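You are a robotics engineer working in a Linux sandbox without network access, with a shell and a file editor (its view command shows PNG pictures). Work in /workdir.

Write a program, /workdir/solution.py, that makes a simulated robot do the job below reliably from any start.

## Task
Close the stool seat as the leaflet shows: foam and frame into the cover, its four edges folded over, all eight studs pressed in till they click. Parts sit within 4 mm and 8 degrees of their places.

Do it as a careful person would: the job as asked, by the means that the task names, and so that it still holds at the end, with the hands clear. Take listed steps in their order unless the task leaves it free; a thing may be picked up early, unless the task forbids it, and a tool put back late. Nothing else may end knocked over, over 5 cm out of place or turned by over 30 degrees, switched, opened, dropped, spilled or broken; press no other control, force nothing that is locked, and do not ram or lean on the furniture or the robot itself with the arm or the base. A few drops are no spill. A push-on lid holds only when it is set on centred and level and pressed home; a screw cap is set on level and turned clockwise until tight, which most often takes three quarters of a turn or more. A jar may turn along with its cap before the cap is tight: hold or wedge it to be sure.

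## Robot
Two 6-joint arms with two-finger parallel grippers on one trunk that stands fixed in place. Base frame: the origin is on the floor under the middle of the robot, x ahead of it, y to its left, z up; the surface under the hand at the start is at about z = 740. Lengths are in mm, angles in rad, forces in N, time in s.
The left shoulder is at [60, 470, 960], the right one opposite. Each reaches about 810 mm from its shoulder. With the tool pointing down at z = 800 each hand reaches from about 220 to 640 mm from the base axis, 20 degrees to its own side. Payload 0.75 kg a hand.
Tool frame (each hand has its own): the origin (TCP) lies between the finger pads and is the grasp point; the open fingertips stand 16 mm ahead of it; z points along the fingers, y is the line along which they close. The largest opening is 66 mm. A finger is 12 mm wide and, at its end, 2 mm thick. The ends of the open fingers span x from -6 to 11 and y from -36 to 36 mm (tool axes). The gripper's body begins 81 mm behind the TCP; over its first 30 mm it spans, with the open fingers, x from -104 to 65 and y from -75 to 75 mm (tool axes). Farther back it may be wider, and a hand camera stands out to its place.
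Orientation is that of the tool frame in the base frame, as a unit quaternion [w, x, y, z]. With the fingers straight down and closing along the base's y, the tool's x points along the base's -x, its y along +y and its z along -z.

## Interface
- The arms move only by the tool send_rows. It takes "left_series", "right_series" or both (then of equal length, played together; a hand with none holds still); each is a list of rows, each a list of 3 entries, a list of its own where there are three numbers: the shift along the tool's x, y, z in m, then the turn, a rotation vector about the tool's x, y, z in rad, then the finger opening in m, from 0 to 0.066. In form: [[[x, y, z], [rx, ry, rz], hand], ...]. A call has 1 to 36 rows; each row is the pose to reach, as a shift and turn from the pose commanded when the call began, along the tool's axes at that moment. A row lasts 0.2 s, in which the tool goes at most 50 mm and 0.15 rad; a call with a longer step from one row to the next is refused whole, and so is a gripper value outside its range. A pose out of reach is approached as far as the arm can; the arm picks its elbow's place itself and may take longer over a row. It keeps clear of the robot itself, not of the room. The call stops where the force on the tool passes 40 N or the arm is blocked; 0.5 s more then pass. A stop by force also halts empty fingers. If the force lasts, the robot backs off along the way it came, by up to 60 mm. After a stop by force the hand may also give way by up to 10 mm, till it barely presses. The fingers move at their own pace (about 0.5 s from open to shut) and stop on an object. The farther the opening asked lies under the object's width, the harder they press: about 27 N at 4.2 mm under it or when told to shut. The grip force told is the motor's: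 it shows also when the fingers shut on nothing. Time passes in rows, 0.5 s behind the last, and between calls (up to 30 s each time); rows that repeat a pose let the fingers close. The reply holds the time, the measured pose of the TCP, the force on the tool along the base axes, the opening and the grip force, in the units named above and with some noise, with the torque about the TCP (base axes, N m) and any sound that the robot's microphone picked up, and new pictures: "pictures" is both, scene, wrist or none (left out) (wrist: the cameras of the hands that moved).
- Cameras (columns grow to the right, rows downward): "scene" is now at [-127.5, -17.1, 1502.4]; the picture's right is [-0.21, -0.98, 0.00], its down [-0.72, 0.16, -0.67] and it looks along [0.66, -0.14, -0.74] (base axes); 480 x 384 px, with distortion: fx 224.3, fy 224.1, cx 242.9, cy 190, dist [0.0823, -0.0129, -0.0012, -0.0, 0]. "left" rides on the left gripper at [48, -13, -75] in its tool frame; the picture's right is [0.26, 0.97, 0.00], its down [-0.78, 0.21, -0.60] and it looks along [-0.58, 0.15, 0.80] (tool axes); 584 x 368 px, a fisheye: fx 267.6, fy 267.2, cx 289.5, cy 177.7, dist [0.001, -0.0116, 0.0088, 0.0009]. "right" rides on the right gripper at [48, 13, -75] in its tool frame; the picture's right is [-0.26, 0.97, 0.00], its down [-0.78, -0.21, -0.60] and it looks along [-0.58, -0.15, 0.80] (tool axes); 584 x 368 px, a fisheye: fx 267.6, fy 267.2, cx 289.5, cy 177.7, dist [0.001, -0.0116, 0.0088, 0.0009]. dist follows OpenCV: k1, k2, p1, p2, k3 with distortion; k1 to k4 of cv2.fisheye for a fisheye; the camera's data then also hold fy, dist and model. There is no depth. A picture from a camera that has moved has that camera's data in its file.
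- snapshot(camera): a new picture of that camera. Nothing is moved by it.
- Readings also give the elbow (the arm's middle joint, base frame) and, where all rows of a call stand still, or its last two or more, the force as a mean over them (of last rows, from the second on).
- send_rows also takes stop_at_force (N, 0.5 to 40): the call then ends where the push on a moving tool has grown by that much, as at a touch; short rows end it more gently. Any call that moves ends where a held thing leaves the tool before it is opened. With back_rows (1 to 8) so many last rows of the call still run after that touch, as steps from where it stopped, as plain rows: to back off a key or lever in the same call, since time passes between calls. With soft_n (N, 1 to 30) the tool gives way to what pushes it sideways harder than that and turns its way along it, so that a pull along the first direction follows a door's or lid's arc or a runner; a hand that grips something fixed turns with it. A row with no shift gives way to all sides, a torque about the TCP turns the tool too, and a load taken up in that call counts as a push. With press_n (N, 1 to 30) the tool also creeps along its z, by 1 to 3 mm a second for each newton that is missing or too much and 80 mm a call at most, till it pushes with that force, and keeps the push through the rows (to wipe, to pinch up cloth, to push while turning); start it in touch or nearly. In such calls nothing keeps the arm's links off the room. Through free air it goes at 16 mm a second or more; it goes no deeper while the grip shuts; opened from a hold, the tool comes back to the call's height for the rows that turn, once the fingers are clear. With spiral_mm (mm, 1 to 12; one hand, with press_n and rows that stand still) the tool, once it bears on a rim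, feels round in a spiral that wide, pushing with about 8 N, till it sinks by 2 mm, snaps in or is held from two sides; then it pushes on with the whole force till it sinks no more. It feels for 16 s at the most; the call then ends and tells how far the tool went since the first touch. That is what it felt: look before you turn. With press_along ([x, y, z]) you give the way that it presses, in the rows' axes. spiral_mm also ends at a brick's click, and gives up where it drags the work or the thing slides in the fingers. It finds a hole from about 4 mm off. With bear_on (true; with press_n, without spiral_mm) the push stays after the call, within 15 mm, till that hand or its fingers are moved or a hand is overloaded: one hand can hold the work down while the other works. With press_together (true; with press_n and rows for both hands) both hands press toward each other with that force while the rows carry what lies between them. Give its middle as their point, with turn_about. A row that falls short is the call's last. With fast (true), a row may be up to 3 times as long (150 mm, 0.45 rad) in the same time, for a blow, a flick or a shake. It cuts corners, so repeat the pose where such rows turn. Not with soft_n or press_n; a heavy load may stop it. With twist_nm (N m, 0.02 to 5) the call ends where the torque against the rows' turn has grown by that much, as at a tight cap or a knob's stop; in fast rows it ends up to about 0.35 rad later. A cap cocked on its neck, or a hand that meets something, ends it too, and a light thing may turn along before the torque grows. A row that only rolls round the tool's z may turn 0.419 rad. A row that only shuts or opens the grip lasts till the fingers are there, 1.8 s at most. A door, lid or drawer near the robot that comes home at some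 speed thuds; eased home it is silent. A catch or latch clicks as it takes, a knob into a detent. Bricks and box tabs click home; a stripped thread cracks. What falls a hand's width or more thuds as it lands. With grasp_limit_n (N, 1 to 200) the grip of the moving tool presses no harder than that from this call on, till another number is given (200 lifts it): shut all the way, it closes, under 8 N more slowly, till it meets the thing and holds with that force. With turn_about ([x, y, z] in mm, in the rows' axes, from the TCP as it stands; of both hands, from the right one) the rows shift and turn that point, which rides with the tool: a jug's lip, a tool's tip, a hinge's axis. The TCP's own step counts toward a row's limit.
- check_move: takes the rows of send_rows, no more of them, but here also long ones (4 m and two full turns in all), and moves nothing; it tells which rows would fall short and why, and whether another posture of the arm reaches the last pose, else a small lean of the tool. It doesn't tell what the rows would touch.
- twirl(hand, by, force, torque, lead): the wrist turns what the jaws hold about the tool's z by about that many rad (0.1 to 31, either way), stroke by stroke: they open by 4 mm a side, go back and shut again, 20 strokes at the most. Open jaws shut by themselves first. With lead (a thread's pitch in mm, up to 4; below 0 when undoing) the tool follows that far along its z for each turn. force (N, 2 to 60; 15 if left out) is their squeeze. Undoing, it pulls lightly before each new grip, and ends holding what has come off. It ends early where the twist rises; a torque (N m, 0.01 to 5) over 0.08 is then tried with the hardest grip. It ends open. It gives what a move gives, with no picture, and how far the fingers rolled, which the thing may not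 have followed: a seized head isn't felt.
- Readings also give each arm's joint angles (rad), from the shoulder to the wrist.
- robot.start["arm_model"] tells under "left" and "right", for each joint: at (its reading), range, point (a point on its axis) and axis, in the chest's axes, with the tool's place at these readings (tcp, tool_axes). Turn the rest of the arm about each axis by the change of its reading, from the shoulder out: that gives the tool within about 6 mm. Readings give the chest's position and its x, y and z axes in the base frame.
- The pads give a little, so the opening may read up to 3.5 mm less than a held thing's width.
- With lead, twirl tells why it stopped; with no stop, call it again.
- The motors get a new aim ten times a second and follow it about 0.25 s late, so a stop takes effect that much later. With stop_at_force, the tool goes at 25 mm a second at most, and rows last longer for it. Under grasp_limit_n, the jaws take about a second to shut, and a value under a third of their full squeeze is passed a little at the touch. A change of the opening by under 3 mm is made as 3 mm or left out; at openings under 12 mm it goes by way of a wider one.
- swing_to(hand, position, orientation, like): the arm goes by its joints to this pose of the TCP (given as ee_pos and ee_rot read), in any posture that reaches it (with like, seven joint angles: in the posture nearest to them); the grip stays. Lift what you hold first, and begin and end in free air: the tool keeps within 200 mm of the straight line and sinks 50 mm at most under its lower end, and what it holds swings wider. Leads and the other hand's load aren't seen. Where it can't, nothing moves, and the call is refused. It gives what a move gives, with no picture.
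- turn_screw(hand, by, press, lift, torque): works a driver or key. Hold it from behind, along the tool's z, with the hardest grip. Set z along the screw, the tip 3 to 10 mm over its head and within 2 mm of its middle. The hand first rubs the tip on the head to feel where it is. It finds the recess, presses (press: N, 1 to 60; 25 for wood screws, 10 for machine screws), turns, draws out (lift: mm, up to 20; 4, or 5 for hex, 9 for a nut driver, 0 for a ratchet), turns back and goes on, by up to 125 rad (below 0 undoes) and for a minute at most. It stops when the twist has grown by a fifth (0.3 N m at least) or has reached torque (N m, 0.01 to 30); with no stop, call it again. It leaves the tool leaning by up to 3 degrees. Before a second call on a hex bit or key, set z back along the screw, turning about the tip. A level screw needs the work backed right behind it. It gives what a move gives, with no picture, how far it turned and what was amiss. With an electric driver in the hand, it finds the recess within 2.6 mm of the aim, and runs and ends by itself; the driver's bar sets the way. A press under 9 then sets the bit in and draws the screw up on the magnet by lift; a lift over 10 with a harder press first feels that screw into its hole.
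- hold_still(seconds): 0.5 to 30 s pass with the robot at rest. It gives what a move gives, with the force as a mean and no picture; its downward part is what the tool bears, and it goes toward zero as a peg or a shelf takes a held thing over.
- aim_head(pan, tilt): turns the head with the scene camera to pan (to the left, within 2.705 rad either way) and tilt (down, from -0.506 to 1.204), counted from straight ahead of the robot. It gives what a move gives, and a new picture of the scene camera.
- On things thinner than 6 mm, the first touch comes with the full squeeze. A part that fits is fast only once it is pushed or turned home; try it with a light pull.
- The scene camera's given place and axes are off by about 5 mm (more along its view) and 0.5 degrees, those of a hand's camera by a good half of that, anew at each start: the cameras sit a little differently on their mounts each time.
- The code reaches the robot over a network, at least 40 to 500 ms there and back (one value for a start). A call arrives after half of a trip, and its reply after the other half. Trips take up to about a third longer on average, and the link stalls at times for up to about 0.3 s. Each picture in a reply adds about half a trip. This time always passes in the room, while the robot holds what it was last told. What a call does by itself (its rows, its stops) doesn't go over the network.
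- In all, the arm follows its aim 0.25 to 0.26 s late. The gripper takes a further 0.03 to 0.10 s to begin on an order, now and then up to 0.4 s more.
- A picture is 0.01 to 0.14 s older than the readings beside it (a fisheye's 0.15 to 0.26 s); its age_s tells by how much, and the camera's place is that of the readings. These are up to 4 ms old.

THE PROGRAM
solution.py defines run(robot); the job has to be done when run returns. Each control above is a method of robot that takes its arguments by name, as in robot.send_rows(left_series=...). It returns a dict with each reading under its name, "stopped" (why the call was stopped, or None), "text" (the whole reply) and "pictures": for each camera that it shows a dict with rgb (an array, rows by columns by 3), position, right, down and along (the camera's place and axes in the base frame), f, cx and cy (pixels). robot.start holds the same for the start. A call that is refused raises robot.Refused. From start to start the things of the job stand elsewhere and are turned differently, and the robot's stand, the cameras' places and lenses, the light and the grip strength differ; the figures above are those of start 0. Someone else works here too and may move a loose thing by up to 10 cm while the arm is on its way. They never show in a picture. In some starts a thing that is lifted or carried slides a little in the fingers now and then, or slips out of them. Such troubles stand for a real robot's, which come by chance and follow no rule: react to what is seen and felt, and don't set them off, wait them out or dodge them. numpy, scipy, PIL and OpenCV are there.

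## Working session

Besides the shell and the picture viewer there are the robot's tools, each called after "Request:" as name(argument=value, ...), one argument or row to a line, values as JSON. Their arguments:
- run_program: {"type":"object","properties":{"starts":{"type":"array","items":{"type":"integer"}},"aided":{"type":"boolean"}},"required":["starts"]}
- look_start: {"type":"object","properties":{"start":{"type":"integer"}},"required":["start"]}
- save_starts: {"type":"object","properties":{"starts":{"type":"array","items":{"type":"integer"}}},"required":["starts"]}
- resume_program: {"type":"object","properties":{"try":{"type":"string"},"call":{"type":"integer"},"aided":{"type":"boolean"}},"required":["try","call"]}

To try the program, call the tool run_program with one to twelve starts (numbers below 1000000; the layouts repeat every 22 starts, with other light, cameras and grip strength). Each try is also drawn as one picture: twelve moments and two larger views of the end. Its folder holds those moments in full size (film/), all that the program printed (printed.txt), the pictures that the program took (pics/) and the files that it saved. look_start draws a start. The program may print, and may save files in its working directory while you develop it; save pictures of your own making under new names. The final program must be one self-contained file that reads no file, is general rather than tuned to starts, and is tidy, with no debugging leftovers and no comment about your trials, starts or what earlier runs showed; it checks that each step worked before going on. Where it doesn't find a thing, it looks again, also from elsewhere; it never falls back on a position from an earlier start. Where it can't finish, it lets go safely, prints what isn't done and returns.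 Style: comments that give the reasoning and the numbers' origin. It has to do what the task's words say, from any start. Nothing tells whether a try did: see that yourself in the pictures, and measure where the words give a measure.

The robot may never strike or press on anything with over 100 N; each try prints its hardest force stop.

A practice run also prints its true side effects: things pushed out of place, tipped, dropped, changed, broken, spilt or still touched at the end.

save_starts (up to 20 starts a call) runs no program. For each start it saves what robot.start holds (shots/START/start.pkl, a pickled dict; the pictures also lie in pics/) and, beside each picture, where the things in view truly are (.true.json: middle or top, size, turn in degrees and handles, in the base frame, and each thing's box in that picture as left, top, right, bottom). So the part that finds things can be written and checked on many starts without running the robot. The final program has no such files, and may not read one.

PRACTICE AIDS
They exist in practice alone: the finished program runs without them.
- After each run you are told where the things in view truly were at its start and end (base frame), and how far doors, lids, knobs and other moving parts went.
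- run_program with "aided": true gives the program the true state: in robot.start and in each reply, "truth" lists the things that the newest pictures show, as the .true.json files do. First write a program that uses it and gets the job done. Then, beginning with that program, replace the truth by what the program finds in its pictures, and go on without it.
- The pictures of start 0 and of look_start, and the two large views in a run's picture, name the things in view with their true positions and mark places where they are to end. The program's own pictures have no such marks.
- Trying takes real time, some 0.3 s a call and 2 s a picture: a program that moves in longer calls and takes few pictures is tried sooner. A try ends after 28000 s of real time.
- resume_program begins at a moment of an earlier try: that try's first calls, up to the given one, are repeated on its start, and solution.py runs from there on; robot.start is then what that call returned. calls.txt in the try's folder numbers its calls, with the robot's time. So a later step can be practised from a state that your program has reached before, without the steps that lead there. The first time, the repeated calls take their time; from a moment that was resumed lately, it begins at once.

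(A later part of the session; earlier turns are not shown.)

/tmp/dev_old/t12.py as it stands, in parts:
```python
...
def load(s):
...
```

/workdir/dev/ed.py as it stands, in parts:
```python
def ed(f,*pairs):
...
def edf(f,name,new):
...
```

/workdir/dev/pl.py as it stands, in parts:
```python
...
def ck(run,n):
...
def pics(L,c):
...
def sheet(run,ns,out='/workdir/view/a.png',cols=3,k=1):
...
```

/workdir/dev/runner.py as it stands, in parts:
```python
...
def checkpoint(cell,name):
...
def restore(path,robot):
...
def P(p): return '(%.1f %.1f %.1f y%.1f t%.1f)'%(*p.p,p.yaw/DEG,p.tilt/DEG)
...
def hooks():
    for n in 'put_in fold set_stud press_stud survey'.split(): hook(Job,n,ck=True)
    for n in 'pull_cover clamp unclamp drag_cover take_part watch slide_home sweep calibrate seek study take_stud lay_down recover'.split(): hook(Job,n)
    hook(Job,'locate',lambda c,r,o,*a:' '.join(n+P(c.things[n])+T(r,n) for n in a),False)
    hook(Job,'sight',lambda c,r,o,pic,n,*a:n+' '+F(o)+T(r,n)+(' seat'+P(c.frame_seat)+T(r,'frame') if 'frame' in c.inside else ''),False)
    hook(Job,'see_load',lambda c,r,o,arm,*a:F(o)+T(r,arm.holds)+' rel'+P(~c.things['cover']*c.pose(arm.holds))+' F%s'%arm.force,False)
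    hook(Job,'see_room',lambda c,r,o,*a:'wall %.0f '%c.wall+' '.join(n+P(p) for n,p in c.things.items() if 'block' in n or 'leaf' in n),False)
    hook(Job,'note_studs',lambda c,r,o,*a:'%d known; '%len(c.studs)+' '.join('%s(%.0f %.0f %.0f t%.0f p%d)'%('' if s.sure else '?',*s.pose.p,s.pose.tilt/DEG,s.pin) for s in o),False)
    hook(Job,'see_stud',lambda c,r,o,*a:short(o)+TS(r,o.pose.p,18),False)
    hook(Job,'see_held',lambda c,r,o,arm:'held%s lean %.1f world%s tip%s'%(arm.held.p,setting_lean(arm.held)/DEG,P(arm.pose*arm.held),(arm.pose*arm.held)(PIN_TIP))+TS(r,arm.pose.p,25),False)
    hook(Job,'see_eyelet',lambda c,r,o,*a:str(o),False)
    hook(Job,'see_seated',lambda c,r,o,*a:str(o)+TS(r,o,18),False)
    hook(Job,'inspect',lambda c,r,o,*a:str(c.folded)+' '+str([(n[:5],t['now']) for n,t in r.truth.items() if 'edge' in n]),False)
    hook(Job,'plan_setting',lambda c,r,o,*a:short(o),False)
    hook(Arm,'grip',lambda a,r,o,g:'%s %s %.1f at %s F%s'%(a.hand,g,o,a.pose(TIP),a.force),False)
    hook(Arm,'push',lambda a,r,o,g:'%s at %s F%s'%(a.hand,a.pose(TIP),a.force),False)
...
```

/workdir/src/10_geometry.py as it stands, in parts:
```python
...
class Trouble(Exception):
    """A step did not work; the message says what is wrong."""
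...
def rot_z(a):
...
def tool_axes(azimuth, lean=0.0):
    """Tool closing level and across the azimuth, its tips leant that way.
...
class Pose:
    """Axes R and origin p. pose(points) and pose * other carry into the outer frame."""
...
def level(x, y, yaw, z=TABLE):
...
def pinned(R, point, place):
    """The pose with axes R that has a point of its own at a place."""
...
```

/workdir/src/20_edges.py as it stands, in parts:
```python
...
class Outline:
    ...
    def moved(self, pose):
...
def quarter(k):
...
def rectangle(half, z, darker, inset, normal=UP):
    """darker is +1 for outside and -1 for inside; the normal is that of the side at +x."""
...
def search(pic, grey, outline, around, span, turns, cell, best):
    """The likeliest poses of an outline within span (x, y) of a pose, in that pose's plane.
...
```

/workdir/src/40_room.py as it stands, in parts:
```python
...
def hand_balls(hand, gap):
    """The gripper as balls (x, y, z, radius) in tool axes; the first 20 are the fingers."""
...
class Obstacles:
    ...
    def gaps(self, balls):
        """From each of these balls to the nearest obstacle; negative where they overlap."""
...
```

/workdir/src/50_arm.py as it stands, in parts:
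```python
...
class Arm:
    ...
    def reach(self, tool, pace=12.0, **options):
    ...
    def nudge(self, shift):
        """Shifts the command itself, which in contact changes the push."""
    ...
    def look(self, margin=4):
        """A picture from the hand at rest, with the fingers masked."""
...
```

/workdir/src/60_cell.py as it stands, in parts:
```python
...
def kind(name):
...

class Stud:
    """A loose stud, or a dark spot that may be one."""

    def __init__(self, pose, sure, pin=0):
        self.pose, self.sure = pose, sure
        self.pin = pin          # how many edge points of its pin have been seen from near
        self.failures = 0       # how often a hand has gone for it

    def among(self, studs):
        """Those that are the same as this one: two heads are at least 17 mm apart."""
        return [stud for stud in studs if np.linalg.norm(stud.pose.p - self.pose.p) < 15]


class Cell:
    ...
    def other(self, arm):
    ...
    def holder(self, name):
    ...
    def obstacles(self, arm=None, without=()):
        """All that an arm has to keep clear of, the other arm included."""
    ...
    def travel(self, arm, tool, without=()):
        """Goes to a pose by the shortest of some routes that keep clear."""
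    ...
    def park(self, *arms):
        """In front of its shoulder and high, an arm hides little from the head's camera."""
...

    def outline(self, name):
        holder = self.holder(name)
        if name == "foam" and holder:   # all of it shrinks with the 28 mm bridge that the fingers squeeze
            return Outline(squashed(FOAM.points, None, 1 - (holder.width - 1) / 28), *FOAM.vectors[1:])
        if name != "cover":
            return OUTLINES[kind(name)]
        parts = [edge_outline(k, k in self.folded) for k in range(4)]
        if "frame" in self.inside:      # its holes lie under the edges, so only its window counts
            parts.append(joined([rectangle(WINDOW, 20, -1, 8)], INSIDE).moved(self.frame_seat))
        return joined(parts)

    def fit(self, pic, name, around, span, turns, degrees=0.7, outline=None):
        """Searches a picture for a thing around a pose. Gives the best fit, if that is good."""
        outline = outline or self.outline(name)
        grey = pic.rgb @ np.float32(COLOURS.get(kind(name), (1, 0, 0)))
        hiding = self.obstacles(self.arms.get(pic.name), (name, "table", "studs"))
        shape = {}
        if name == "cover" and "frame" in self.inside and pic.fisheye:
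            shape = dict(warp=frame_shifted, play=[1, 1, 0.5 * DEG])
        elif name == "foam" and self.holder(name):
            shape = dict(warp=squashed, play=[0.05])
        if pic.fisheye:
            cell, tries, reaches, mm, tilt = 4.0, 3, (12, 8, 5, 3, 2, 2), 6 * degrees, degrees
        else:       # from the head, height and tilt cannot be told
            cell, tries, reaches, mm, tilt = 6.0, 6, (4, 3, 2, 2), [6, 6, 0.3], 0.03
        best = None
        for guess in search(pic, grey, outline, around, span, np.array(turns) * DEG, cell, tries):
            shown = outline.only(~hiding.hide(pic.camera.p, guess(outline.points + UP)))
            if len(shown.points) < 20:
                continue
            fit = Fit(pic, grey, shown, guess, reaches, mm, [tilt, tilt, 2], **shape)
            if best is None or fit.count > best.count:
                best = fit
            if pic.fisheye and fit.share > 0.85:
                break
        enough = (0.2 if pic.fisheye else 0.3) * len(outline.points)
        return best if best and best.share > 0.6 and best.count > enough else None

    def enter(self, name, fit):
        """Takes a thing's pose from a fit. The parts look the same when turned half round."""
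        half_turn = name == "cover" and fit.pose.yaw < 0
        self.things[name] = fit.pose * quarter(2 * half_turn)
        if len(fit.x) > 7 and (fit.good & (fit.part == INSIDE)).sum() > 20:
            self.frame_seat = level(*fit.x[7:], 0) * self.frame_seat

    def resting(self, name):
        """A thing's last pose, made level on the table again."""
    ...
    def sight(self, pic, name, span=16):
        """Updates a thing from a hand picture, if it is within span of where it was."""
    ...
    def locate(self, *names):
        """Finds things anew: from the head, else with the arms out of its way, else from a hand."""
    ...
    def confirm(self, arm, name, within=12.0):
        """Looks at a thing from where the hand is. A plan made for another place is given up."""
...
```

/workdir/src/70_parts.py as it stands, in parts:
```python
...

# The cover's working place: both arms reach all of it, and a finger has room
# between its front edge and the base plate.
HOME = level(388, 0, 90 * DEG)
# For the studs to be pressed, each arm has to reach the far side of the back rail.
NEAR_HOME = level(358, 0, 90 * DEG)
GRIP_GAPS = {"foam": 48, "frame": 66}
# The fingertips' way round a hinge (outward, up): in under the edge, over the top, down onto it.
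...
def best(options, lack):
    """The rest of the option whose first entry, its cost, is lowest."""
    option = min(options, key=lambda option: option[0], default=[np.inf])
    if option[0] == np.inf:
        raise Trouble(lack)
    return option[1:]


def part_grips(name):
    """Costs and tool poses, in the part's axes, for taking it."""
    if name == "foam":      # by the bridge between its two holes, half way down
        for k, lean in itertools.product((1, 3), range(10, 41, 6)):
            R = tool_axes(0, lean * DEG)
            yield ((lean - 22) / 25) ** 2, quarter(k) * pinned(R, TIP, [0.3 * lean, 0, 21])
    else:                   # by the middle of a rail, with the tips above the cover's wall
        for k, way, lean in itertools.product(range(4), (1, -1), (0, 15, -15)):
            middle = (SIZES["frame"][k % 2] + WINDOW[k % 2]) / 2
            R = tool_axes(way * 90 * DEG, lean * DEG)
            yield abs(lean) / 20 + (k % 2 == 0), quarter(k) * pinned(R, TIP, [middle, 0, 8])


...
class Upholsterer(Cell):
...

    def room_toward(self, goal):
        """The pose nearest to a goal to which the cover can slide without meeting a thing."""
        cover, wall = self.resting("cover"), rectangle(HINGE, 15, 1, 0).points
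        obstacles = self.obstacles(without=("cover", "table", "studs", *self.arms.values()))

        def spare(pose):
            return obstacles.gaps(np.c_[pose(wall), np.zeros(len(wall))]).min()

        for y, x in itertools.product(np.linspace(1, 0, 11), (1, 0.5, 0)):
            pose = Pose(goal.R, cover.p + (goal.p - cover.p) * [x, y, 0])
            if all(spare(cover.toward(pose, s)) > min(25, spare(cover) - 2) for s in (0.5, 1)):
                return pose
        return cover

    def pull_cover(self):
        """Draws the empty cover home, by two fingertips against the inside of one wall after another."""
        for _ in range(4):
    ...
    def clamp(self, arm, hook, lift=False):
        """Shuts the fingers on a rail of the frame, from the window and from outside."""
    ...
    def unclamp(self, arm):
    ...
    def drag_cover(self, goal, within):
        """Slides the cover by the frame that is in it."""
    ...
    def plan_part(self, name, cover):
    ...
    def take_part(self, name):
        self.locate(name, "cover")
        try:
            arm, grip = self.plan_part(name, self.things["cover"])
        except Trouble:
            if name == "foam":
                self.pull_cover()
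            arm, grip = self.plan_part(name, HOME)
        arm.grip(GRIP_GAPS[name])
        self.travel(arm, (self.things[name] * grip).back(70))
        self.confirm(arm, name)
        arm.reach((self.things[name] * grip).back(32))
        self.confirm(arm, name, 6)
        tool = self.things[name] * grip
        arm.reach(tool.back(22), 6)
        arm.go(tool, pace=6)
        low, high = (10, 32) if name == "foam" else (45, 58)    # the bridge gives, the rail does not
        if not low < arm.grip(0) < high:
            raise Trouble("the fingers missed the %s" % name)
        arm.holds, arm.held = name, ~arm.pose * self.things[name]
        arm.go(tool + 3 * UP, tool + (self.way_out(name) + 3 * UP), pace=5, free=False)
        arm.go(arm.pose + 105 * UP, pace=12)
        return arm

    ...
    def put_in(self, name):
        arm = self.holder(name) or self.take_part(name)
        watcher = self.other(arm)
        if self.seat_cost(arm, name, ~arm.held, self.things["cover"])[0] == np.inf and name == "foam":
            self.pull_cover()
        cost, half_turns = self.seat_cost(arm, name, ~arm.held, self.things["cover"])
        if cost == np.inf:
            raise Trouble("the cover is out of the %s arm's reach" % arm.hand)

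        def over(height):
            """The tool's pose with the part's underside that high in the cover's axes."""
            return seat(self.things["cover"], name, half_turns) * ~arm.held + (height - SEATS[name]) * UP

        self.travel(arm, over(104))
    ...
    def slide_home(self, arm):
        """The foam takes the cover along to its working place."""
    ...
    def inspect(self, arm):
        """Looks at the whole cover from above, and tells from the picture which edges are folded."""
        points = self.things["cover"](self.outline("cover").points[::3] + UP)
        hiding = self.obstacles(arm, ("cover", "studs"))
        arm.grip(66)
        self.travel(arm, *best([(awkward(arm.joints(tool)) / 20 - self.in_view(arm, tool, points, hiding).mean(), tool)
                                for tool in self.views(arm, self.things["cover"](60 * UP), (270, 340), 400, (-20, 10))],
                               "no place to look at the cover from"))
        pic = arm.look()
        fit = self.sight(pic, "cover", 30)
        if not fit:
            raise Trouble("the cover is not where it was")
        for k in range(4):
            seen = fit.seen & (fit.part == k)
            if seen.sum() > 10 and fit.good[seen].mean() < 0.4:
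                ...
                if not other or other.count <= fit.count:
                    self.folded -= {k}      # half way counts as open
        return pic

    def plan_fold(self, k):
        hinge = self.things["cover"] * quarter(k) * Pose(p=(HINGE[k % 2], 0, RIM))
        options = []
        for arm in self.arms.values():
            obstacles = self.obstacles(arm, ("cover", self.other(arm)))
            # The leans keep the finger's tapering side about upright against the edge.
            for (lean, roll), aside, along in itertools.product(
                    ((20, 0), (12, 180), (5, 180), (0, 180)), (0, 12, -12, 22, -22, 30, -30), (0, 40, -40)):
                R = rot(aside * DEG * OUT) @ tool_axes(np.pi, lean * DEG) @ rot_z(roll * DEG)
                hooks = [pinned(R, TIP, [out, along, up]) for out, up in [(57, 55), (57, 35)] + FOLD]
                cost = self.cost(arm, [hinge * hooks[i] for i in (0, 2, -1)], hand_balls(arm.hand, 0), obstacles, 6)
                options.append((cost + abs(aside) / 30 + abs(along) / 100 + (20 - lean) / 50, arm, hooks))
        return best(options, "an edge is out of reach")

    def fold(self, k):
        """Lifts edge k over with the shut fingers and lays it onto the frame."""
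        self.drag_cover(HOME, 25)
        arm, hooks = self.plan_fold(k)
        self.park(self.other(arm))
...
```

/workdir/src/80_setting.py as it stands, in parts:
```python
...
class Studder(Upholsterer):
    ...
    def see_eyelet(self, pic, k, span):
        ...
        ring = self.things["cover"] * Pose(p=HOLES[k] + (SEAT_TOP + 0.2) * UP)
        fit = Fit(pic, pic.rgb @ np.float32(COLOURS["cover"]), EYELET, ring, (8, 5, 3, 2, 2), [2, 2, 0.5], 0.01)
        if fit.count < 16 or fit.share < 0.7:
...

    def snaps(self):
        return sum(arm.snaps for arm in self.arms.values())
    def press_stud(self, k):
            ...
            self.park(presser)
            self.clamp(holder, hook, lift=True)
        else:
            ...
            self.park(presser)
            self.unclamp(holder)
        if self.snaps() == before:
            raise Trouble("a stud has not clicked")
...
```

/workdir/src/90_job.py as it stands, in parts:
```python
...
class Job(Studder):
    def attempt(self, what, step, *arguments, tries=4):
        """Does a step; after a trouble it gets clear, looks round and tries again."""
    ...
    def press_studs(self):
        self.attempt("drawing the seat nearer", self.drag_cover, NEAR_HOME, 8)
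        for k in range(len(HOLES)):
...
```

Request:
run_program(
  starts=[3],
  aided=true,
)

```text
start 3: the program ran to its end; ended at 330 s after 163 calls; force stops 0; side effects: none; picture: runs/041_start3/film.png
truly, at the start (base frame, mm): sewn seat cover middle [394.0, -57.0, 764.0], turned -101.0 degrees; cored foam cushion middle [360.0, 262.0, 760.0], turned -4.0 degrees; webbed stool frame middle [344.0, -415.0, 750.0], turned -2.0 degrees; seat stud middle [689.0, 220.0, 754.0], turned -39.0 degrees; seat stud middle [613.0, 215.0, 754.0], turned -160.0 degrees; seat stud middle [614.0, 292.0, 754.0], turned -133.0 degrees; seat stud middle [554.0, 158.0, 754.0], turned -42.0 degrees; seat stud middle [692.0, -342.0, 754.0], turned 0.0 degrees; seat stud middle [621.0, -356.0, 754.0], turned -108.0 degrees; seat stud middle [606.0, -290.0, 754.0], turned -31.0 degrees; right cover edge middle [365.0, -215.0, 790.0], turned to 132.0 degrees (shut 0.0, open 140.0); notched rail middle [418.0, 785.0, 764.0], turned -90.0 degrees; front cover edge middle [251.0, -30.0, 790.0], turned to 132.0 degrees (shut 0.0, open 140.0); back cover edge middle [537.0, -84.0, 790.0], turned to 132.0 degrees (shut 0.0, open 140.0); long cleat middle [353.0, 872.0, 746.0], turned -90.0 degrees; stud block middle [546.0, -360.0, 752.0], turned -90.0 degrees
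truly, at the end (base frame, mm): sewn seat cover middle [386.0, -10.0, 764.0], turned -96.0 degrees; cored foam cushion middle [386.0, -12.0, 764.0], turned -96.0 degrees; webbed stool frame middle [385.0, -9.0, 794.0], turned 84.0 degrees; seat stud middle [689.0, 220.0, 754.0], turned -39.0 degrees; seat stud middle [613.0, 215.0, 754.0], turned -160.0 degrees; seat stud middle [614.0, 292.0, 754.0], turned -133.0 degrees; seat stud middle [554.0, 158.0, 754.0], turned -42.0 degrees; seat stud middle [580.0, -8.0, 754.0], turned -102.0 degrees; seat stud middle [692.0, -342.0, 754.0], turned 0.0 degrees; seat stud middle [621.0, -356.0, 754.0], turned -108.0 degrees; seat stud middle [606.0, -290.0, 754.0], turned -31.0 degrees; stud block middle [546.0, -360.0, 752.0], turned -90.0 degrees; right cover edge middle [370.0, -170.0, 790.0], turned to 132.4 degrees (shut 0.0, open 140.0); stud block middle [546.0, 300.0, 752.0], turned -90.0 degrees; left cover edge middle [402.0, 149.0, 790.0], turned to 132.5 degrees (shut 0.0, open 140.0); notched rail middle [418.0, 785.0, 764.0], turned -90.0 degrees
truly, parts that move: right cover edge turns from 0 (shut) to 140 (open) degrees: 132 at the start, 132 to 132.4 on the way, 132.4 at the end; front cover edge turns from 0 (shut) to 140 (open) degrees: 132 at the start, 132 to 140 on the way, 140 at the end; back cover edge turns from 0 (shut) to 140 (open) degrees: 132 at the start, 132 to 132.5 on the way, 132.5 at the end; left cover edge turns from 0 (shut) to 140 (open) degrees: 132 at the start, 132 to 132.5 on the way, 132.5 at the end
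fold: an edge is out of reach
fold: an edge is out of reach
GAVE UP fold
calls 163 pics 49 real 287 s cpu 22
```

```bash
cd /workdir; sed -n '/sweep/,$p' runs/041_start3/trace.txt | cut -c1-200; python3 - <<'E'
import sys; sys.path.insert(0,'dev')
from pl import *
ps=pics('041',None); ns=[n for n,p in ps.items() if 'see_load' in p.tag]; print(ns); sheet('041',ns[:9])
E
```

```text
  44   sweep 8 6
  44     grip -> left 66 66.0 at [326.45 441.02 994.69] F[ 1.2  0.6 -5.5]
  46       sight -> block left n54/72 s0.95 (549.8 297.7 742.2 y90.0 t0.1)
  46     note_studs -> 4 known; (694 217 763 t1 p5) (618 213 762 t1 p0) (558 156 763 t1 p0) (618 290 763 t1 p0)
  46     grip -> right 66 66.0 at [ 326.83 -440.89  994.44] F[ 0.1  1.  -6.5]
  48     note_studs -> 6 known; ?(608 -302 755 t0 p0) ?(690 -350 755 t0 p0)
  48     grip -> right 66 66.0 at [ 624.47 -381.75  875.04] F[-15.6  -2.9  -0.6]
  50       sight -> block right n40/72 s0.98 (547.1 -362.2 740.6 y90.2 t0.1)
  50     note_studs -> 7 known; (621 -358 761 t1 p0) (696 -337 754 t68 p0)
  50     grip -> left 66 66.0 at [577.62 234.22 865.92] F[-20.   10.3  -2.4]
  52     note_studs -> 7 known; 
  52     grip -> right 66 66.0 at [ 581.48 -513.38  894.03] F[-16.8   3.9  -2.2]
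  54       sight -> block right n62/72 s1.00 (547.0 -361.1 740.1 y90.0 t0.5)
  54     note_studs -> 7 known; (622 -357 761 t2 p0)
  54     grip -> right 66 66.0 at [ 526.35 -285.22  894.14] F[18.   2.9 -0.2]
  56     note_studs -> 7 known; 
  56 checkpoint 0056
  56 put_in foam
  56   take_part foam
  57     locate -> foam(364.9 261.4 739.9 y175.7 t0.0)T(360 262 760 y-4 t0) cover(395.7 -57.8 740.1 y79.2 t0.0)T(394 -57 764 y-101 t0)
  58     grip -> left 48 47.9 at [667.6  297.89 834.22] F[12.2 -6.1 -2.5]
  60     sight -> foam n105/218 s1.00 (364.6 261.6 740.3 y175.5 t0.6)T(360 262 760 y-4 t0)
  63     sight -> foam n77/218 s1.00 (364.8 262.0 740.4 y175.7 t0.5)T(360 262 760 y-4 t0)
  66     grip -> left 0 25.8 at [365.32 270.51 761.66] F[ 1.2 -1.9  7.9]
  69   watch right foam
  69     grip -> right 66 66.0 at [ 655.31 -283.37  849.58] F[-0.8 -0.2  2.9]
  71     sight -> cover n82/163 s0.99 (395.4 -58.7 739.1 y79.3 t0.5)T(394 -57 764 y-101 t0)
  71   see_load -> n115/163 s0.76 (393.3 -74.2 859.7 y78.6 t1.2)T(392 -56 859 y-101 t1) rel(-15.6 0.4 120.6 y-0.7 t1.5) F[ 2.3 -5.3  2.4]
  78     sight -> cover n109/208 s1.00 (395.5 -59.2 739.1 y79.4 t0.5)T(394 -57 764 y-101 t0)
  78   see_load -> n128/171 s0.93 (393.7 -40.8 796.2 y79.7 t1.9)T(393 -39 818 y-100 t2) rel(17.8 5.7 57.1 y0.3 t1.4) F[ 10.3 -19.3  -4.9]
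  85     sight -> cover n109/205 s1.00 (395.9 -59.5 739.0 y79.3 t0.4)T(394 -57 764 y-101 t0)
  85   see_load -> n130/168 s0.91 (396.9 -57.1 796.9 y79.8 t1.2)T(395 -56 818 y-100 t1) rel(2.4 -0.2 57.9 y0.5 t1.2) F[ 0.  -0.4 -4.6]
  88     sight -> cover n109/204 s1.00 (395.9 -59.4 738.9 y79.3 t0.4)T(394 -57 764 y-101 t0)
  88   see_load -> n138/166 s0.95 (396.2 -58.5 795.3 y79.0 t0.5)T(395 -57 817 y-101 t1) rel(0.9 0.3 56.3 y-0.3 t0.3) F[  6.4 -13.3  -6. ]
  90     sight -> cover n164/242 s0.99 (395.6 -59.9 738.5 y79.2 t0.3)T(394 -57 764 y-101 t0)
  90   see_load -> n139/157 s0.93 (395.0 -61.5 741.6 y79.3 t0.6)T(394 -59 765 y-101 t0) rel(-1.7 0.2 3.1 y0.1 t0.3) F[-5.5  9.2  3.7]
  91   slide_home left
  92   grip -> left 48 47.8 at [404.55 -62.36 766.25] F[-2.1  2.5  3.1]
  94 checkpoint 0094
  94 put_in frame
  94   take_part frame
  95     locate -> frame(346.6 -415.1 739.9 y177.7 t0.0)T(344 -415 750 y-2 t0) cover(395.7 -57.7 740.1 y79.1 t0.0)T(394 -57 764 y-101 t0)
  95     grip -> right 66 66.0 at [ 327.37 -441.32  993.8 ] F[9.2 1.3 3.7]
  97     sight -> frame n151/334 s1.00 (346.1 -415.3 740.0 y177.9 t0.2)T(344 -415 750 y-2 t0)
 100     sight -> frame n125/334 s0.99 (346.9 -415.3 739.5 y177.9 t0.3)T(344 -415 750 y-2 t0)
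 103     grip -> right 0 49.5 at [ 350.84 -319.21  746.44] F[-2.1 -1.5  3.4]
 106   watch left frame
 107     grip -> left 66 65.8 at [324.38 439.93 997.05] F[ 2.9 -0.6 -2.5]
 109     sight -> cover n97/175 s0.94 (397.8 -55.6 739.6 y79.0 t0.2)T(394 -57 764 y-101 t0)
 109   see_load -> n237/294 s0.94 (394.6 -58.2 835.0 y-101.4 t1.1)T(392 -59 845 y79 t1) rel(-2.8 2.5 95.4 y179.6 t1.2) F[ -7.2 -12.6  -5. ]
 116     sight -> cover n132/223 s0.98 (397.9 -55.4 739.9 y79.0 t0.6)T(394 -57 764 y-101 t0)
 116   see_load -> n235/291 s0.96 (397.2 -59.7 815.8 y-101.3 t0.3)T(395 -59 826 y79 t0) rel(-3.7 -0.5 76.0 y179.7 t0.9) F[ 7.4 14.1 -8.8]
 120     sight -> cover n149/232 s0.98 (398.2 -55.4 739.8 y79.0 t0.6)T(394 -57 764 y-101 t0)
 120   see_load -> n234/290 s0.96 (398.1 -54.9 798.2 y-101.0 t1.1)T(395 -56 808 y79 t1) rel(0.9 -0.2 58.4 y180.0 t0.6) F[ -1.   -3.  -11.9]
 123     sight -> cover n149/233 s0.97 (397.9 -55.6 739.7 y79.0 t0.6)T(394 -57 764 y-101 t0)
 123   see_load -> n235/290 s0.96 (397.5 -56.7 796.5 y-101.3 t0.6)T(395 -57 806 y79 t0) rel(-0.7 -0.2 56.8 y179.7 t0.2) F[-5.2 -9.4 -3.5]
 125     sight -> cover n144/225 s0.98 (397.9 -55.5 739.6 y79.0 t0.6)T(394 -57 764 y-101 t0)
 125   see_load -> n231/289 s0.96 (398.2 -54.6 785.4 y-100.8 t1.0)T(395 -55 795 y79 t1) rel(1.3 -0.4 45.7 y-179.8 t0.4) F[-0.6 -3.   3.5]
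 127   grip -> right 60 60.2 at [305.05 -38.82 790.41] F[ 1.5 -1.9  2.8]
 129 checkpoint 0129
 129 fold 1
 129   drag_cover (388.0 0.0 740.0 y90.0 t0.0) 25
 129     clamp right (3.0 96.0 71.0 y180.0 t180.0)
 130       grip -> right 66 66.0 at [ 325.75 -442.07  998.57] F[ 7.1 -0.1  2.9]
 132       sight -> cover n111/374 s0.97 (394.4 -57.4 740.5 y79.4 t0.1)T(394 -56 764 y-101 t0) seat(1.7 -0.9 44.0 y-0.0 t0.0)T(395 -56 794 y79 t0)
 139       grip -> right 0 49.5 at [299.72 -41.28 794.72] F[ 6.4 11.3 -0.2]
 140     unclamp right
 141       grip -> right 66 65.3 at [300.78  -6.94 792.39] F[ 3.4 -3.5  3.9]
 143     sight -> cover n93/374 s0.80 (391.2 -20.8 740.2 y83.3 t0.5)T(390 -19 764 y-97 t0) seat(3.4 0.4 44.0 y0.0 t0.0)T(390 -18 794 y83 t0)
 143     clamp right (3.0 96.0 71.0 y180.0 t180.0)
 143       grip -> right 66 66.0 at [293.46  -3.22 836.53] F[ 0.1  0.5 -5.9]
 145       sight -> cover n112/374 s0.97 (390.9 -23.6 740.8 y83.5 t0.8)T(390 -19 764 y-97 t0) seat(4.8 1.0 44.0 y-0.2 t0.0)T(390 -18 794 y83 t0)
 154       grip -> right 0 49.5 at [293.83 -16.12 794.27] F[ 4.7  5.4 -1.7]
 155     unclamp right
 156       grip -> right 66 65.5 at [295.31  -5.77 792.28] F[ -2.3 -10.5   1.1]
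 158     sight -> cover n92/374 s0.83 (386.8 -16.1 741.0 y84.9 t1.1)T(386 -10 764 y-96 t0) seat(6.5 1.7 44.0 y-0.5 t0.0)T(385 -9 794 y84 t0)
 158 TROUBLE in fold an edge is out of reach
 158 recover
 163   locate -> cover(387.5 -11.4 740.4 y83.9 t0.0)T(386 -10 764 y-96 t0)
 163 checkpoint 0163
 163 fold 1
 163   drag_cover (388.0 0.0 740.0 y90.0 t0.0) 25
 163 TROUBLE in fold an edge is out of reach
[71, 78, 85, 88, 90, 109, 116, 120, 123, 125]
```

View /workdir/view/a.png

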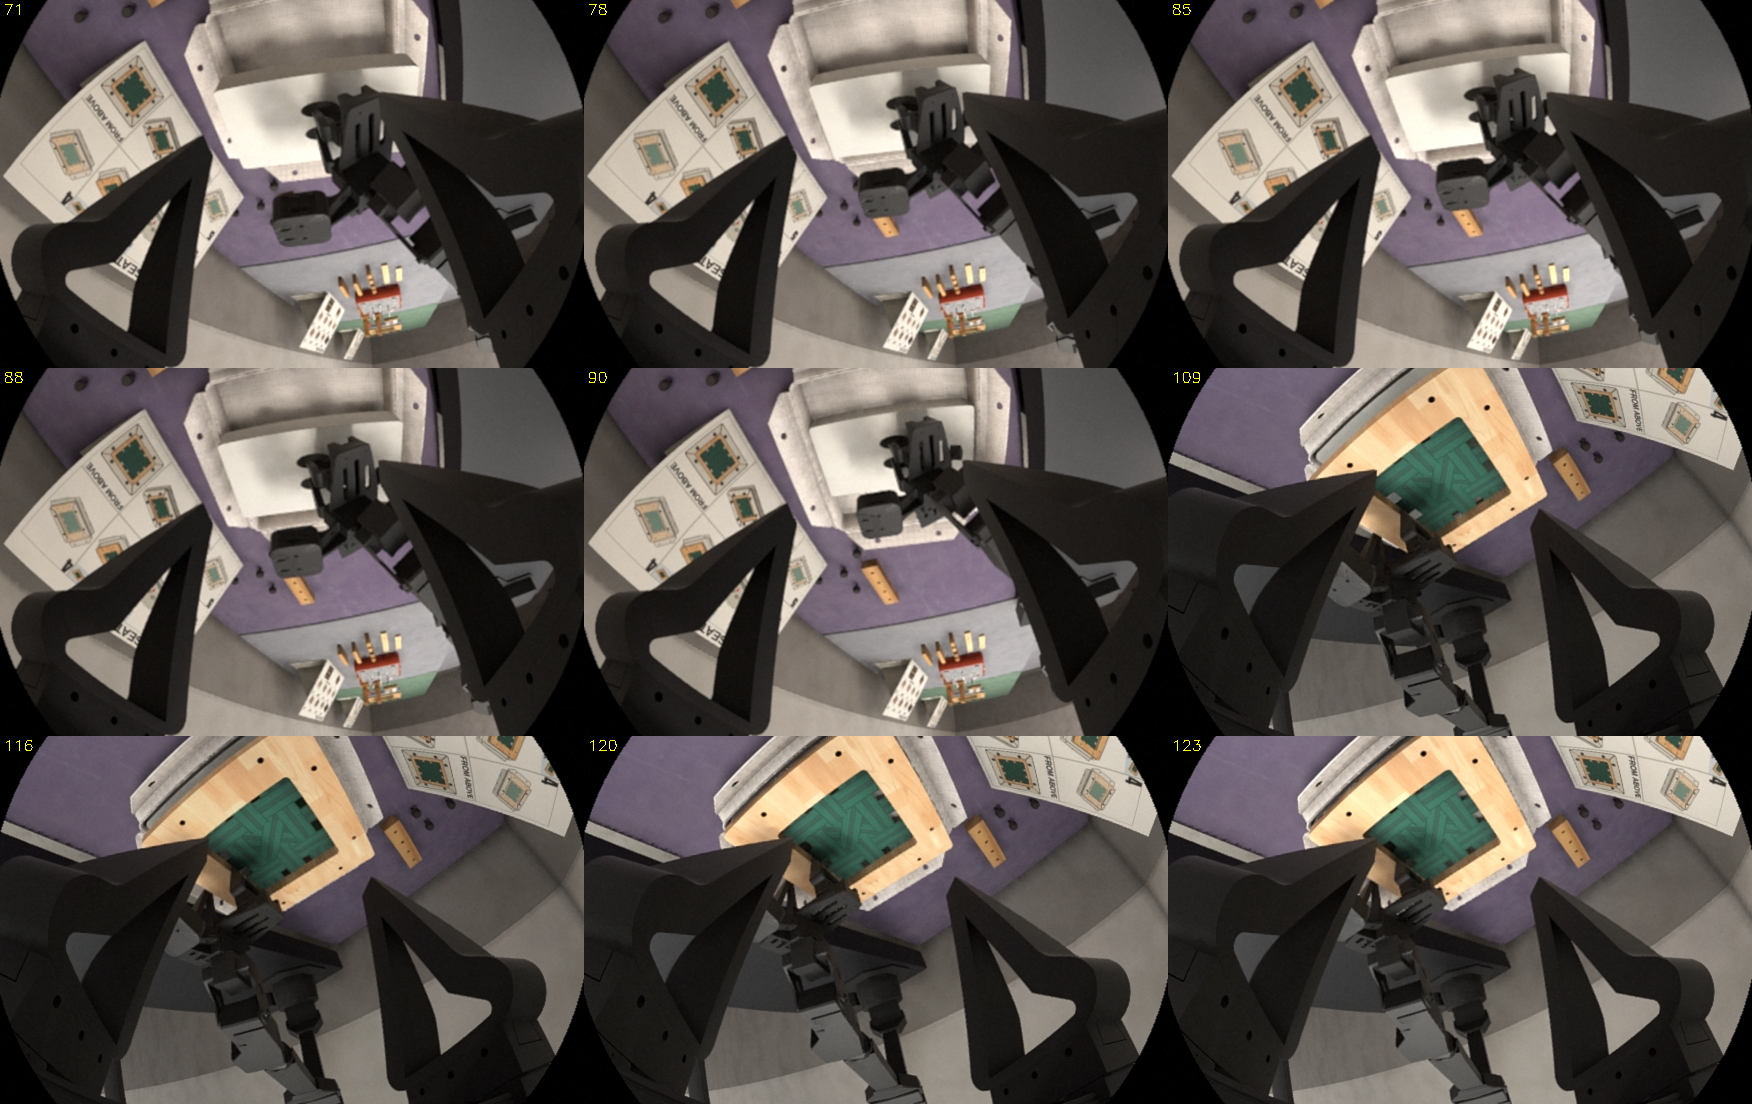

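```bash
cd /workdir; python3 - <<'E'
import sys; sys.path.insert(0,'dev')
from ed import *
ed('70','hand_balls(arm.hand, 0), obstacles, 6)','hand_balls(arm.hand, 0), obstacles, 6, 2)')
E
cd dev; cat > t1.py <<'E'
from pl import *
c=ck('041',163); c.studs=[]; print(P(c.things['leaflet']))
def tr(f,*a):
    try: f(*a); return True
    except Trouble: return False
for yaw in (78,90,102):
  for y in (-25,0,25):
    row=[]
    for x in (375,385,395,405,415,425):
        c.things['cover']=level(x,y,yaw*DEG); c.folded=set(); row.append('%d:'%x+''.join(str(k) if tr(c.plan_fold,k) else '-' for k in range(4)))
    c.folded={0,1,2,3}
    for x in (335,345,355,365,375,385):
        c.things['cover']=level(x,y,yaw*DEG); row.append('%d:'%x+''.join(str(k) if tr(c.plan_press,k) else '-' for k in range(8)))
    print(yaw,y,' '.join(row))
E
python3 t1.py
```

```text
(640.8 -23.0 739.9 y-4.5 t0.0)
78 -25 375:0123 385:0123 395:0123 405:0123 415:0123 425:0123 335:--234567 345:--234567 355:012-4567 365:012-4567 375:012-4567 385:012-4567
78 0 375:0123 385:0123 395:0123 405:0123 415:0123 425:0123 335:--234567 345:--234567 355:01234567 365:01234567 375:01234567 385:012-4567
78 25 375:0123 385:0123 395:0123 405:0123 415:0123 425:012- 335:--234567 345:--234567 355:01234567 365:01234567 375:01234567 385:01234567
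90 -25 375:0-23 385:0-23 395:012- 405:012- 415:012- 425:012- 335:--234567 345:--234567 355:01234567 365:01234567 375:01234567 385:01234567
90 0 375:0-2- 385:0-2- 395:012- 405:012- 415:012- 425:012- 335:--234567 345:--234567 355:01234567 365:01234567 375:01234567 385:01234567
90 25 375:0-23 385:0-23 395:012- 405:012- 415:012- 425:012- 335:--234567 345:--234567 355:01234567 365:01234567 375:01234567 385:01234567
102 -25 375:0123 385:0123 395:0123 405:0123 415:0123 425:012- 335:--234567 345:--234567 355:01234567 365:01234567 375:01234567 385:01234567
102 0 375:0123 385:0123 395:0123 405:0123 415:0123 425:0123 335:--234567 345:--234567 355:01234567 365:01234567 375:01234567 385:01-34567
102 25 375:0123 385:0123 395:0123 405:0123 415:0123 425:0123 335:--234567 345:--234567 355:01-34567 365:01-34567 375:01-34567 385:01-34567
```

```bash
cd /workdir; python3 - <<'E'
import sys; sys.path.insert(0,'dev')
from ed import *
edf('70','plan_fold','''
    def plan_fold(self, k):
        hinge = self.things["cover"] * quarter(k) * Pose(p=(HINGE[k % 2], 0, RIM))
        options = []
        for arm in self.arms.values():
            around = [self.obstacles(arm, (self.other(arm), *skip)) for skip in ((), ("cover",))]
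            balls = hand_balls(arm.hand, 0)
            # The leans keep the finger's tapering side about upright against the edge.
            for (lean, roll), aside, along in itertools.product(
                    ((20, 0), (12, 180), (5, 180), (0, 180)), range(-40, 41, 10), (0, 40, -40, 70, -70)):
                R = rot(aside * DEG * OUT) @ tool_axes(np.pi, lean * DEG) @ rot_z(roll * DEG)
                hooks = [pinned(R, TIP, [out, along, up]) for out, up in [(57, 55), (57, 35)] + FOLD]
                tools = [hinge * hooks[i] for i in (0, 2, -1)]
                cost = self.cost(arm, tools, balls, around[1], 6, 3)
                if cost < np.inf and self.cost(arm, tools, balls[20:], around[0], 5) < np.inf:
                    options.append((cost + abs(aside) / 30 + abs(along) / 100 + (20 - lean) / 50, arm, hooks))
        return best(options, "an edge is out of reach")
''')
E
cd dev; cat > t1.py <<'E'
from pl import *
c=ck('041',163); c.studs=[]; print(P(c.things['leaflet']))
def tr(f,*a):
    try: f(*a); return True
    except Trouble: return False
c.things['leaflet']=level(636,-20,0)
for yaw in (80,85,90,100):
  for y in (-25,0,25):
    row=[]
    for x in (385,390,395,405,415,425):
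        c.things['cover']=level(x,y,yaw*DEG); c.folded=set(); row.append('%d:'%x+''.join(str(k) if tr(c.plan_fold,k) else '-' for k in (1,3)))
    print(yaw,y,' '.join(row))
c.things['cover']=level(402,0,90*DEG)
for k in range(4):
    a,h=c.plan_fold(k); print(k,a.hand,h[0](TIP),h[0].R[:,2],h[0].R[:,0])
E
python3 t1.py; python3 - <<'E'
import json,glob
for s in range(20):
    T={}
    for f in glob.glob(f'/workdir/shots/{s}/pics/*.true.json'):
        for t in json.load(open(f))['things']: T[(t['name'],tuple(t['centre']))]=t
    print(s,[(c[:2],t['yaw']) for (n,c),t in T.items() if 'sewn' in n or 'leaf' in n],[c[:2] for (n,c),t in T.items() if n=='seat stud' and abs(c[1])<230 and c[0]<600])
E
```

```text
(640.8 -23.0 739.9 y-4.5 t0.0)
80 -25 385:13 390:13 395:13 405:13 415:13 425:13
80 0 385:13 390:13 395:13 405:13 415:13 425:13
80 25 385:13 390:13 395:13 405:13 415:13 425:13
85 -25 385:13 390:13 395:13 405:13 415:13 425:13
85 0 385:13 390:13 395:13 405:13 415:13 425:1-
85 25 385:13 390:13 395:13 405:13 415:13 425:1-
90 -25 385:-3 390:-3 395:13 405:13 415:1- 425:1-
90 0 385:-3 390:-3 395:13 405:1- 415:1- 425:1-
90 25 385:-3 390:-3 395:13 405:13 415:1- 425:1-
100 -25 385:13 390:13 395:13 405:13 415:13 425:13
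100 0 385:13 390:13 395:13 405:13 415:13 425:13
100 25 385:13 390:13 395:13 405:13 415:13 425:13
0 left [57.  0. 55.] [-0.34  0.   -0.94] [ 0.94 -0.   -0.34]
1 right [57.  0. 55.] [-0.  0. -1.] [-1.  0.  0.]
2 right [57.  0. 55.] [-0.34  0.   -0.94] [ 0.94 -0.   -0.34]
3 right [ 57. -70.  55.] [-0.    0.64 -0.77] [-1. -0.  0.]
0 [((382.0, -153.0), -88.0)] []
1 [((418.0, -10.0), -86.0)] [(580.0, -196.0)]
2 [((402.0, -26.0), -97.0)] [(585.0, 94.0), (533.0, 174.0), (597.0, -220.0)]
3 [((394.0, -57.0), -101.0)] [(554.0, 158.0)]
4 [((393.0, -56.0), -82.0)] []
5 [((395.0, -44.0), -87.0)] [(546.0, 142.0), (505.0, 193.0)]
6 [((378.0, -67.0), -91.0)] [(555.0, 129.0), (571.0, -146.0)]
7 [((376.0, 13.0), -95.0)] [(598.0, 219.0), (594.0, -175.0), (424.0, -225.0)]
8 [((461.0, -52.0), -89.0)] []
9 [((395.0, -94.0), -93.0)] []
10 [((376.0, -21.0), -87.0), ((747.0, 10.0), -91.0)] [(493.0, 167.0), (579.0, -133.0)]
11 [((378.0, -65.0), -92.0), ((691.0, -75.0), -92.0)] []
12 [((420.0, -38.0), 101.0)] []
13 [((364.0, 16.0), -90.0)] [(557.0, 160.0), (555.0, -214.0)]
14 [((389.0, -16.0), -84.0)] [(588.0, 136.0), (505.0, -201.0)]
15 [((376.0, -30.0), -94.0), ((748.0, -98.0), -85.0)] [(592.0, -22.0), (599.0, -124.0)]
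16 [((376.0, -111.0), -96.0)] []
17 [((393.0, -86.0), -93.0)] [(596.0, -39.0)]
18 [((371.0, -11.0), -95.0)] [(421.0, 183.0), (495.0, 190.0)]
19 [((394.0, -64.0), -92.0)] [(594.0, 190.0), (595.0, 210.0), (594.0, -143.0), (572.0, -187.0)]
```

```bash
cd /workdir; python3 - <<'E'
import sys; sys.path.insert(0,'dev')
from ed import *
ed('70','''# The cover's working place: both arms reach all of it, and a finger has room
# between its front edge and the base plate.
HOME = level(388, 0, 90 * DEG)
# For the studs to be pressed, each arm has to reach the far side of the back rail.
NEAR_HOME = level(358, 0, 90 * DEG)
''','''# The cover's working places, midway between the arms. At the far one a finger has room
# between its front edge and the base plate; at the near one each arm reaches all of it.
FAR, NEAR = np.array([403.0, 0, TABLE]), np.array([364.0, 0, TABLE])
# What the cover is drawn by as it fills: its wall, the foam's holes, the frame's window.
# Each has the height of the fingertips, then the reach from the middle and the
# fingers' gap towards a short side and towards a long one.
HANDLES = [(34, (138, 66), (123, 66)), (26, (57, 20), (22, 66)), (52, (81, 66), (71, 66))]
''')
edf('70','room_toward','''
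    def room_toward(self, goal):
        """The shift (cover's axes) towards a place by which the cover can slide without meeting a thing."""
        cover, wall = self.resting("cover"), rectangle(HINGE, 15, 1, 0).points
        held = [arm.holds for arm in self.arms.values()]
        obstacles = self.obstacles(without=("cover", "table", *held, *self.arms.values()))

        def spare(shift):
            return obstacles.gaps(np.c_[cover(wall) + shift, np.zeros(len(wall))]).min()

        for y, x in itertools.product(np.linspace(1, 0, 11), (1, 0.5, 0)):
            shift = (goal - cover.p) * [x, y, 0]
            if all(spare(s * shift) > min(45, spare(0) - 2) for s in (0.5, 1)):
                return shift @ cover.R
        return np.zeros(3)
''')
edf('70','pull_cover','''
    def draw_cover(self, goal):
        """Slides the cover to a place, by two fingertips against one of its inner sides after another."""
        height, *sides = HANDLES[len(self.inside)]
        for _ in range(5):
            x, y, _ = self.room_toward(goal)
            if abs(x) < 15 and abs(y) < 6:
                return
            k = 1 + 2 * (y < 0) if abs(x) < 15 or y * self.things["cover"].R[0, 1] < -20 else 2 * (x < 0)
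            (inner, gap), way = sides[k % 2], abs((x, y)[k % 2])
            side, options = self.things["cover"] * quarter(k), []
            for arm in (a for a in self.arms.values() if not a.holds):
                obstacles, balls = self.obstacles(arm, (self.other(arm),)), hand_balls(arm.hand, gap)[20:]
                for lean, roll in itertools.product(range(-10, 36, 5), (0, np.pi)):
                    # A finger reaches 5 beyond its tip's middle, and widens at 20 degrees.
                    out = inner - 5 - 13 * np.tan(max(20 - lean, 0) * DEG)
                    hook = pinned(tool_axes(0, lean * DEG) @ rot_z(roll), TIP, [out, 0, height])
                    tools = [side * (hook + shift) for shift in ([-12, 0, 60], [-12, 0, 0], [way, 0, 0])]
                    options.append((self.cost(arm, tools, balls, obstacles) + abs(lean - 20) / 30, arm, hook))
            arm, hook = best(options, "no arm can slide the cover")
            self.park(self.other(arm))
            arm.grip(gap)
            self.travel(arm, side * (hook + [-12, 0, 60]))
            self.confirm(arm, "cover")
            side = self.things["cover"] * quarter(k)
            arm.reach(side * (hook + [-12, 0, 25]), 8)
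            arm.go(side * (hook + [-12, 0, 0]), pace=5)
            arm.go(side * (hook + [way, 0, 0]), pace=5, free=False)
            self.things["cover"] += way * side.R[:, 0]
            arm.go(side * (hook + [way - 10, 0, 2]), side * (hook + [way - 10, 0, 60]), pace=8, free=False)
            if not self.sight(arm.look(), "cover", 30):
                self.locate("cover")
''')
edf('70','drag_cover',''); edf('70','slide_home',''); edf('70','clamp',''); edf('70','unclamp','')
ed('70','''        try:
            arm, grip = self.plan_part(name, self.things["cover"])
        except Trouble:
            if name == "foam":
                self.pull_cover()
            arm, grip = self.plan_part(name, HOME)
''','''        if not self.inside:
            self.draw_cover(FAR)
        try:
            arm, grip = self.plan_part(name, self.things["cover"])
        except Trouble:
            arm, grip = self.plan_part(name, Pose(self.things["cover"].R, FAR))
        self.park(self.other(arm))
''','''== np.inf and name == "foam":
            self.pull_cover()
''','''== np.inf:
            self.draw_cover(FAR)
''','''        if name == "foam":
            self.slide_home(arm)
''','','''        self.drag_cover(HOME, 25)
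''','''        self.draw_cover(FAR if k == 1 else NEAR)
''','''        fit = self.sight(pic, "cover", 30)
        if not fit:
            raise Trouble("the cover is not where it was")
        for k''','''        fit = self.sight(pic, "cover", 30)
        if not fit:
            raise Trouble("the cover is not where it was")
        for k''','''                    self.folded -= {k}      # half way counts as open
        return pic
''','''                    self.folded -= {k}      # half way counts as open
        fit = Fit(pic, grey_for(pic, "cover"), self.outline("cover", Pose(p=SEATS["frame"] * UP)), self.things["cover"],
                  (4, 3, 2, 2), 4, 0.7, warp=frame_shifted, play=[2, 2, DEG])
        self.frame_seat = level(*fit.x[7:], SEATS["frame"])
''')
ed('60','''    def outline(self, name):
''','''    def outline(self, name, frame_seat=None):
''','.moved(self.frame_seat))','.moved(frame_seat or self.frame_seat))',
'''        grey = pic.rgb @ np.float32(COLOURS.get(kind(name), (1, 0, 0)))
''','''        grey = grey_for(pic, name)
''','''class Stud:''','''def grey_for(pic, name):
    return pic.rgb @ np.float32(COLOURS.get(kind(name), (1, 0, 0)))


class Stud:''','''        shape = {}
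        if name == "cover" and "frame" in self.inside and pic.fisheye:
            shape = dict(warp=frame_shifted, play=[1, 1, 0.5 * DEG])
        elif name == "foam" and self.holder(name):
            shape = dict(warp=squashed, play=[0.05])
''','''        shape = dict(warp=squashed, play=[0.05]) if name == "foam" and self.holder(name) else {}
''','''        best = None
        for guess in search(pic, grey, outline, around, span, np.array(turns) * DEG, cell, tries):
''','''        best = None
        for guess in [around] + search(pic, grey, outline, around, span, np.array(turns) * DEG, cell, tries):
''','''        if len(fit.x) > 7 and (fit.good & (fit.part == INSIDE)).sum() > 20:
            self.frame_seat = level(*fit.x[7:], 0) * self.frame_seat
''','','degrees=0.7, outline=None):','degrees=0.7):','''        outline = outline or self.outline(name)
        grey = grey_for(pic, name)
''','''        outline, grey = self.outline(name), grey_for(pic, name)
''')
ed('80','pic.rgb @ np.float32(COLOURS["cover"])','grey_for(pic, "cover")',
'''    def snaps(self):''','''    def clamp(self, arm, hook):
        """Shuts the fingers on a rail of the frame, from the window and from outside."""
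        arm.grip(66)
        self.travel(arm, self.things["cover"] * hook + 45 * UP)
        self.confirm(arm, "cover")
        tool = self.things["cover"] * hook
        arm.reach(tool + 22 * UP, 6)
        # Coming from below, the joints' friction bears the frame up instead of weighing on it.
        arm.go(tool + -5 * UP, pace=3)
        arm.go(tool, pace=2)
        arm.nudge(1.5 * UP)
        if not 46 < arm.grip(0) < 58:
            raise Trouble("the fingers missed the frame's rail")

    def snaps(self):''','self.clamp(holder, hook, lift=True)','self.clamp(holder, hook)','''            self.unclamp(holder)
''','''            holder.grip(66)
            holder.go(holder.pose + 45 * UP, pace=8, free=False)
''')
ed('90','self.attempt("drawing the seat nearer", self.drag_cover, NEAR_HOME, 8)','self.attempt("drawing the seat nearer", self.draw_cover, NEAR)')
E
sed -i "s/'pull_cover clamp unclamp drag_cover take_part watch slide_home sweep/'draw_cover clamp take_part watch sweep/; s/(' seat'+P(c.frame_seat)+T(r,'frame') if 'frame' in c.inside else '')/''/; s/lambda c,r,o,\*a:str(c.folded)+' '/lambda c,r,o,*a:str(c.folded)+' seat'+P(c.frame_seat)+T(r,'frame')+T(r,'foam')/" dev/runner.py
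cat > dev/exp.py <<'E'
def experiment(robot):
    c=restore('/workdir/runs/041_start3/ck_0056.pkl',robot)
    for name in 'foam','frame': c.attempt(name,c.put_in,name,tries=2)
    for k in 1,3,0,2: c.attempt('fold',c.fold,k,tries=2)
    checkpoint(c,'%04d'%robot.n)
E
cd dev; python3 -c "import runner; runner.hooks()"
```

```text
(no output)
```

Request:
resume_program(
  try="041_start3",
  call=56,
  aided=true,
)

```text
start 3: the program ran to its end; ended at 165 s after 12 calls; force stops 0; side effects: none; picture: runs/042_start3/film.png
truly, at the start (base frame, mm): sewn seat cover middle [394.0, -57.0, 764.0], turned -101.0 degrees; cored foam cushion middle [360.0, 262.0, 760.0], turned -4.0 degrees; webbed stool frame middle [344.0, -415.0, 750.0], turned -2.0 degrees; seat stud middle [689.0, 220.0, 754.0], turned -39.0 degrees; seat stud middle [613.0, 215.0, 754.0], turned -160.0 degrees; seat stud middle [614.0, 292.0, 754.0], turned -133.0 degrees; seat stud middle [554.0, 158.0, 754.0], turned -42.0 degrees; seat stud middle [692.0, -342.0, 754.0], turned 0.0 degrees; seat stud middle [621.0, -356.0, 754.0], turned -108.0 degrees; seat stud middle [606.0, -290.0, 754.0], turned -31.0 degrees; right cover edge middle [365.0, -215.0, 790.0], turned to 132.0 degrees (shut 0.0, open 140.0); notched rail middle [418.0, 785.0, 764.0], turned -90.0 degrees; front cover edge middle [251.0, -30.0, 790.0], turned to 132.0 degrees (shut 0.0, open 140.0); back cover edge middle [537.0, -84.0, 790.0], turned to 132.0 degrees (shut 0.0, open 140.0); long cleat middle [353.0, 872.0, 746.0], turned -90.0 degrees; stud block middle [546.0, -360.0, 752.0], turned -90.0 degrees
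truly, at the end (base frame, mm): sewn seat cover middle [394.0, -57.0, 764.0], turned -101.0 degrees; cored foam cushion middle [360.0, 262.0, 760.0], turned -4.0 degrees; webbed stool frame middle [344.0, -415.0, 750.0], turned -2.0 degrees; seat stud middle [689.0, 220.0, 754.0], turned -39.0 degrees; seat stud middle [613.0, 215.0, 754.0], turned -160.0 degrees; seat stud middle [614.0, 292.0, 754.0], turned -133.0 degrees; seat stud middle [554.0, 158.0, 754.0], turned -42.0 degrees; seat stud middle [606.0, -290.0, 754.0], turned -31.0 degrees; back cover edge middle [537.0, -84.0, 790.0], turned to 132.0 degrees (shut 0.0, open 140.0); left cover edge middle [424.0, 101.0, 790.0], turned to 132.0 degrees (shut 0.0, open 140.0); right cover edge middle [365.0, -215.0, 790.0], turned to 132.0 degrees (shut 0.0, open 140.0); leaflet middle [729.0, -29.0, 873.0], turned -94.0 degrees; front cover edge middle [251.0, -30.0, 790.0], turned to 132.0 degrees (shut 0.0, open 140.0); stud block middle [546.0, -360.0, 752.0], turned -90.0 degrees; stud block middle [546.0, 300.0, 752.0], turned -90.0 degrees; notched rail middle [418.0, 785.0, 764.0], turned -90.0 degrees
truly, parts that move: right cover edge turns from 0 (shut) to 140 (open) degrees: 132 at the start, 132 to 132 on the way, 132 at the end; front cover edge turns from 0 (shut) to 140 (open) degrees: 132 at the start, 132 to 132 on the way, 132 at the end; back cover edge turns from 0 (shut) to 140 (open) degrees: 132 at the start, 132 to 132 on the way, 132 at the end; left cover edge turns from 0 (shut) to 140 (open) degrees: 132 at the start, 132 to 132 on the way, 132 at the end
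foam: the cover is not where it was
foam: the cover is not where it was
GAVE UP foam
calls 68 pics 5 real 23 s cpu 3
```

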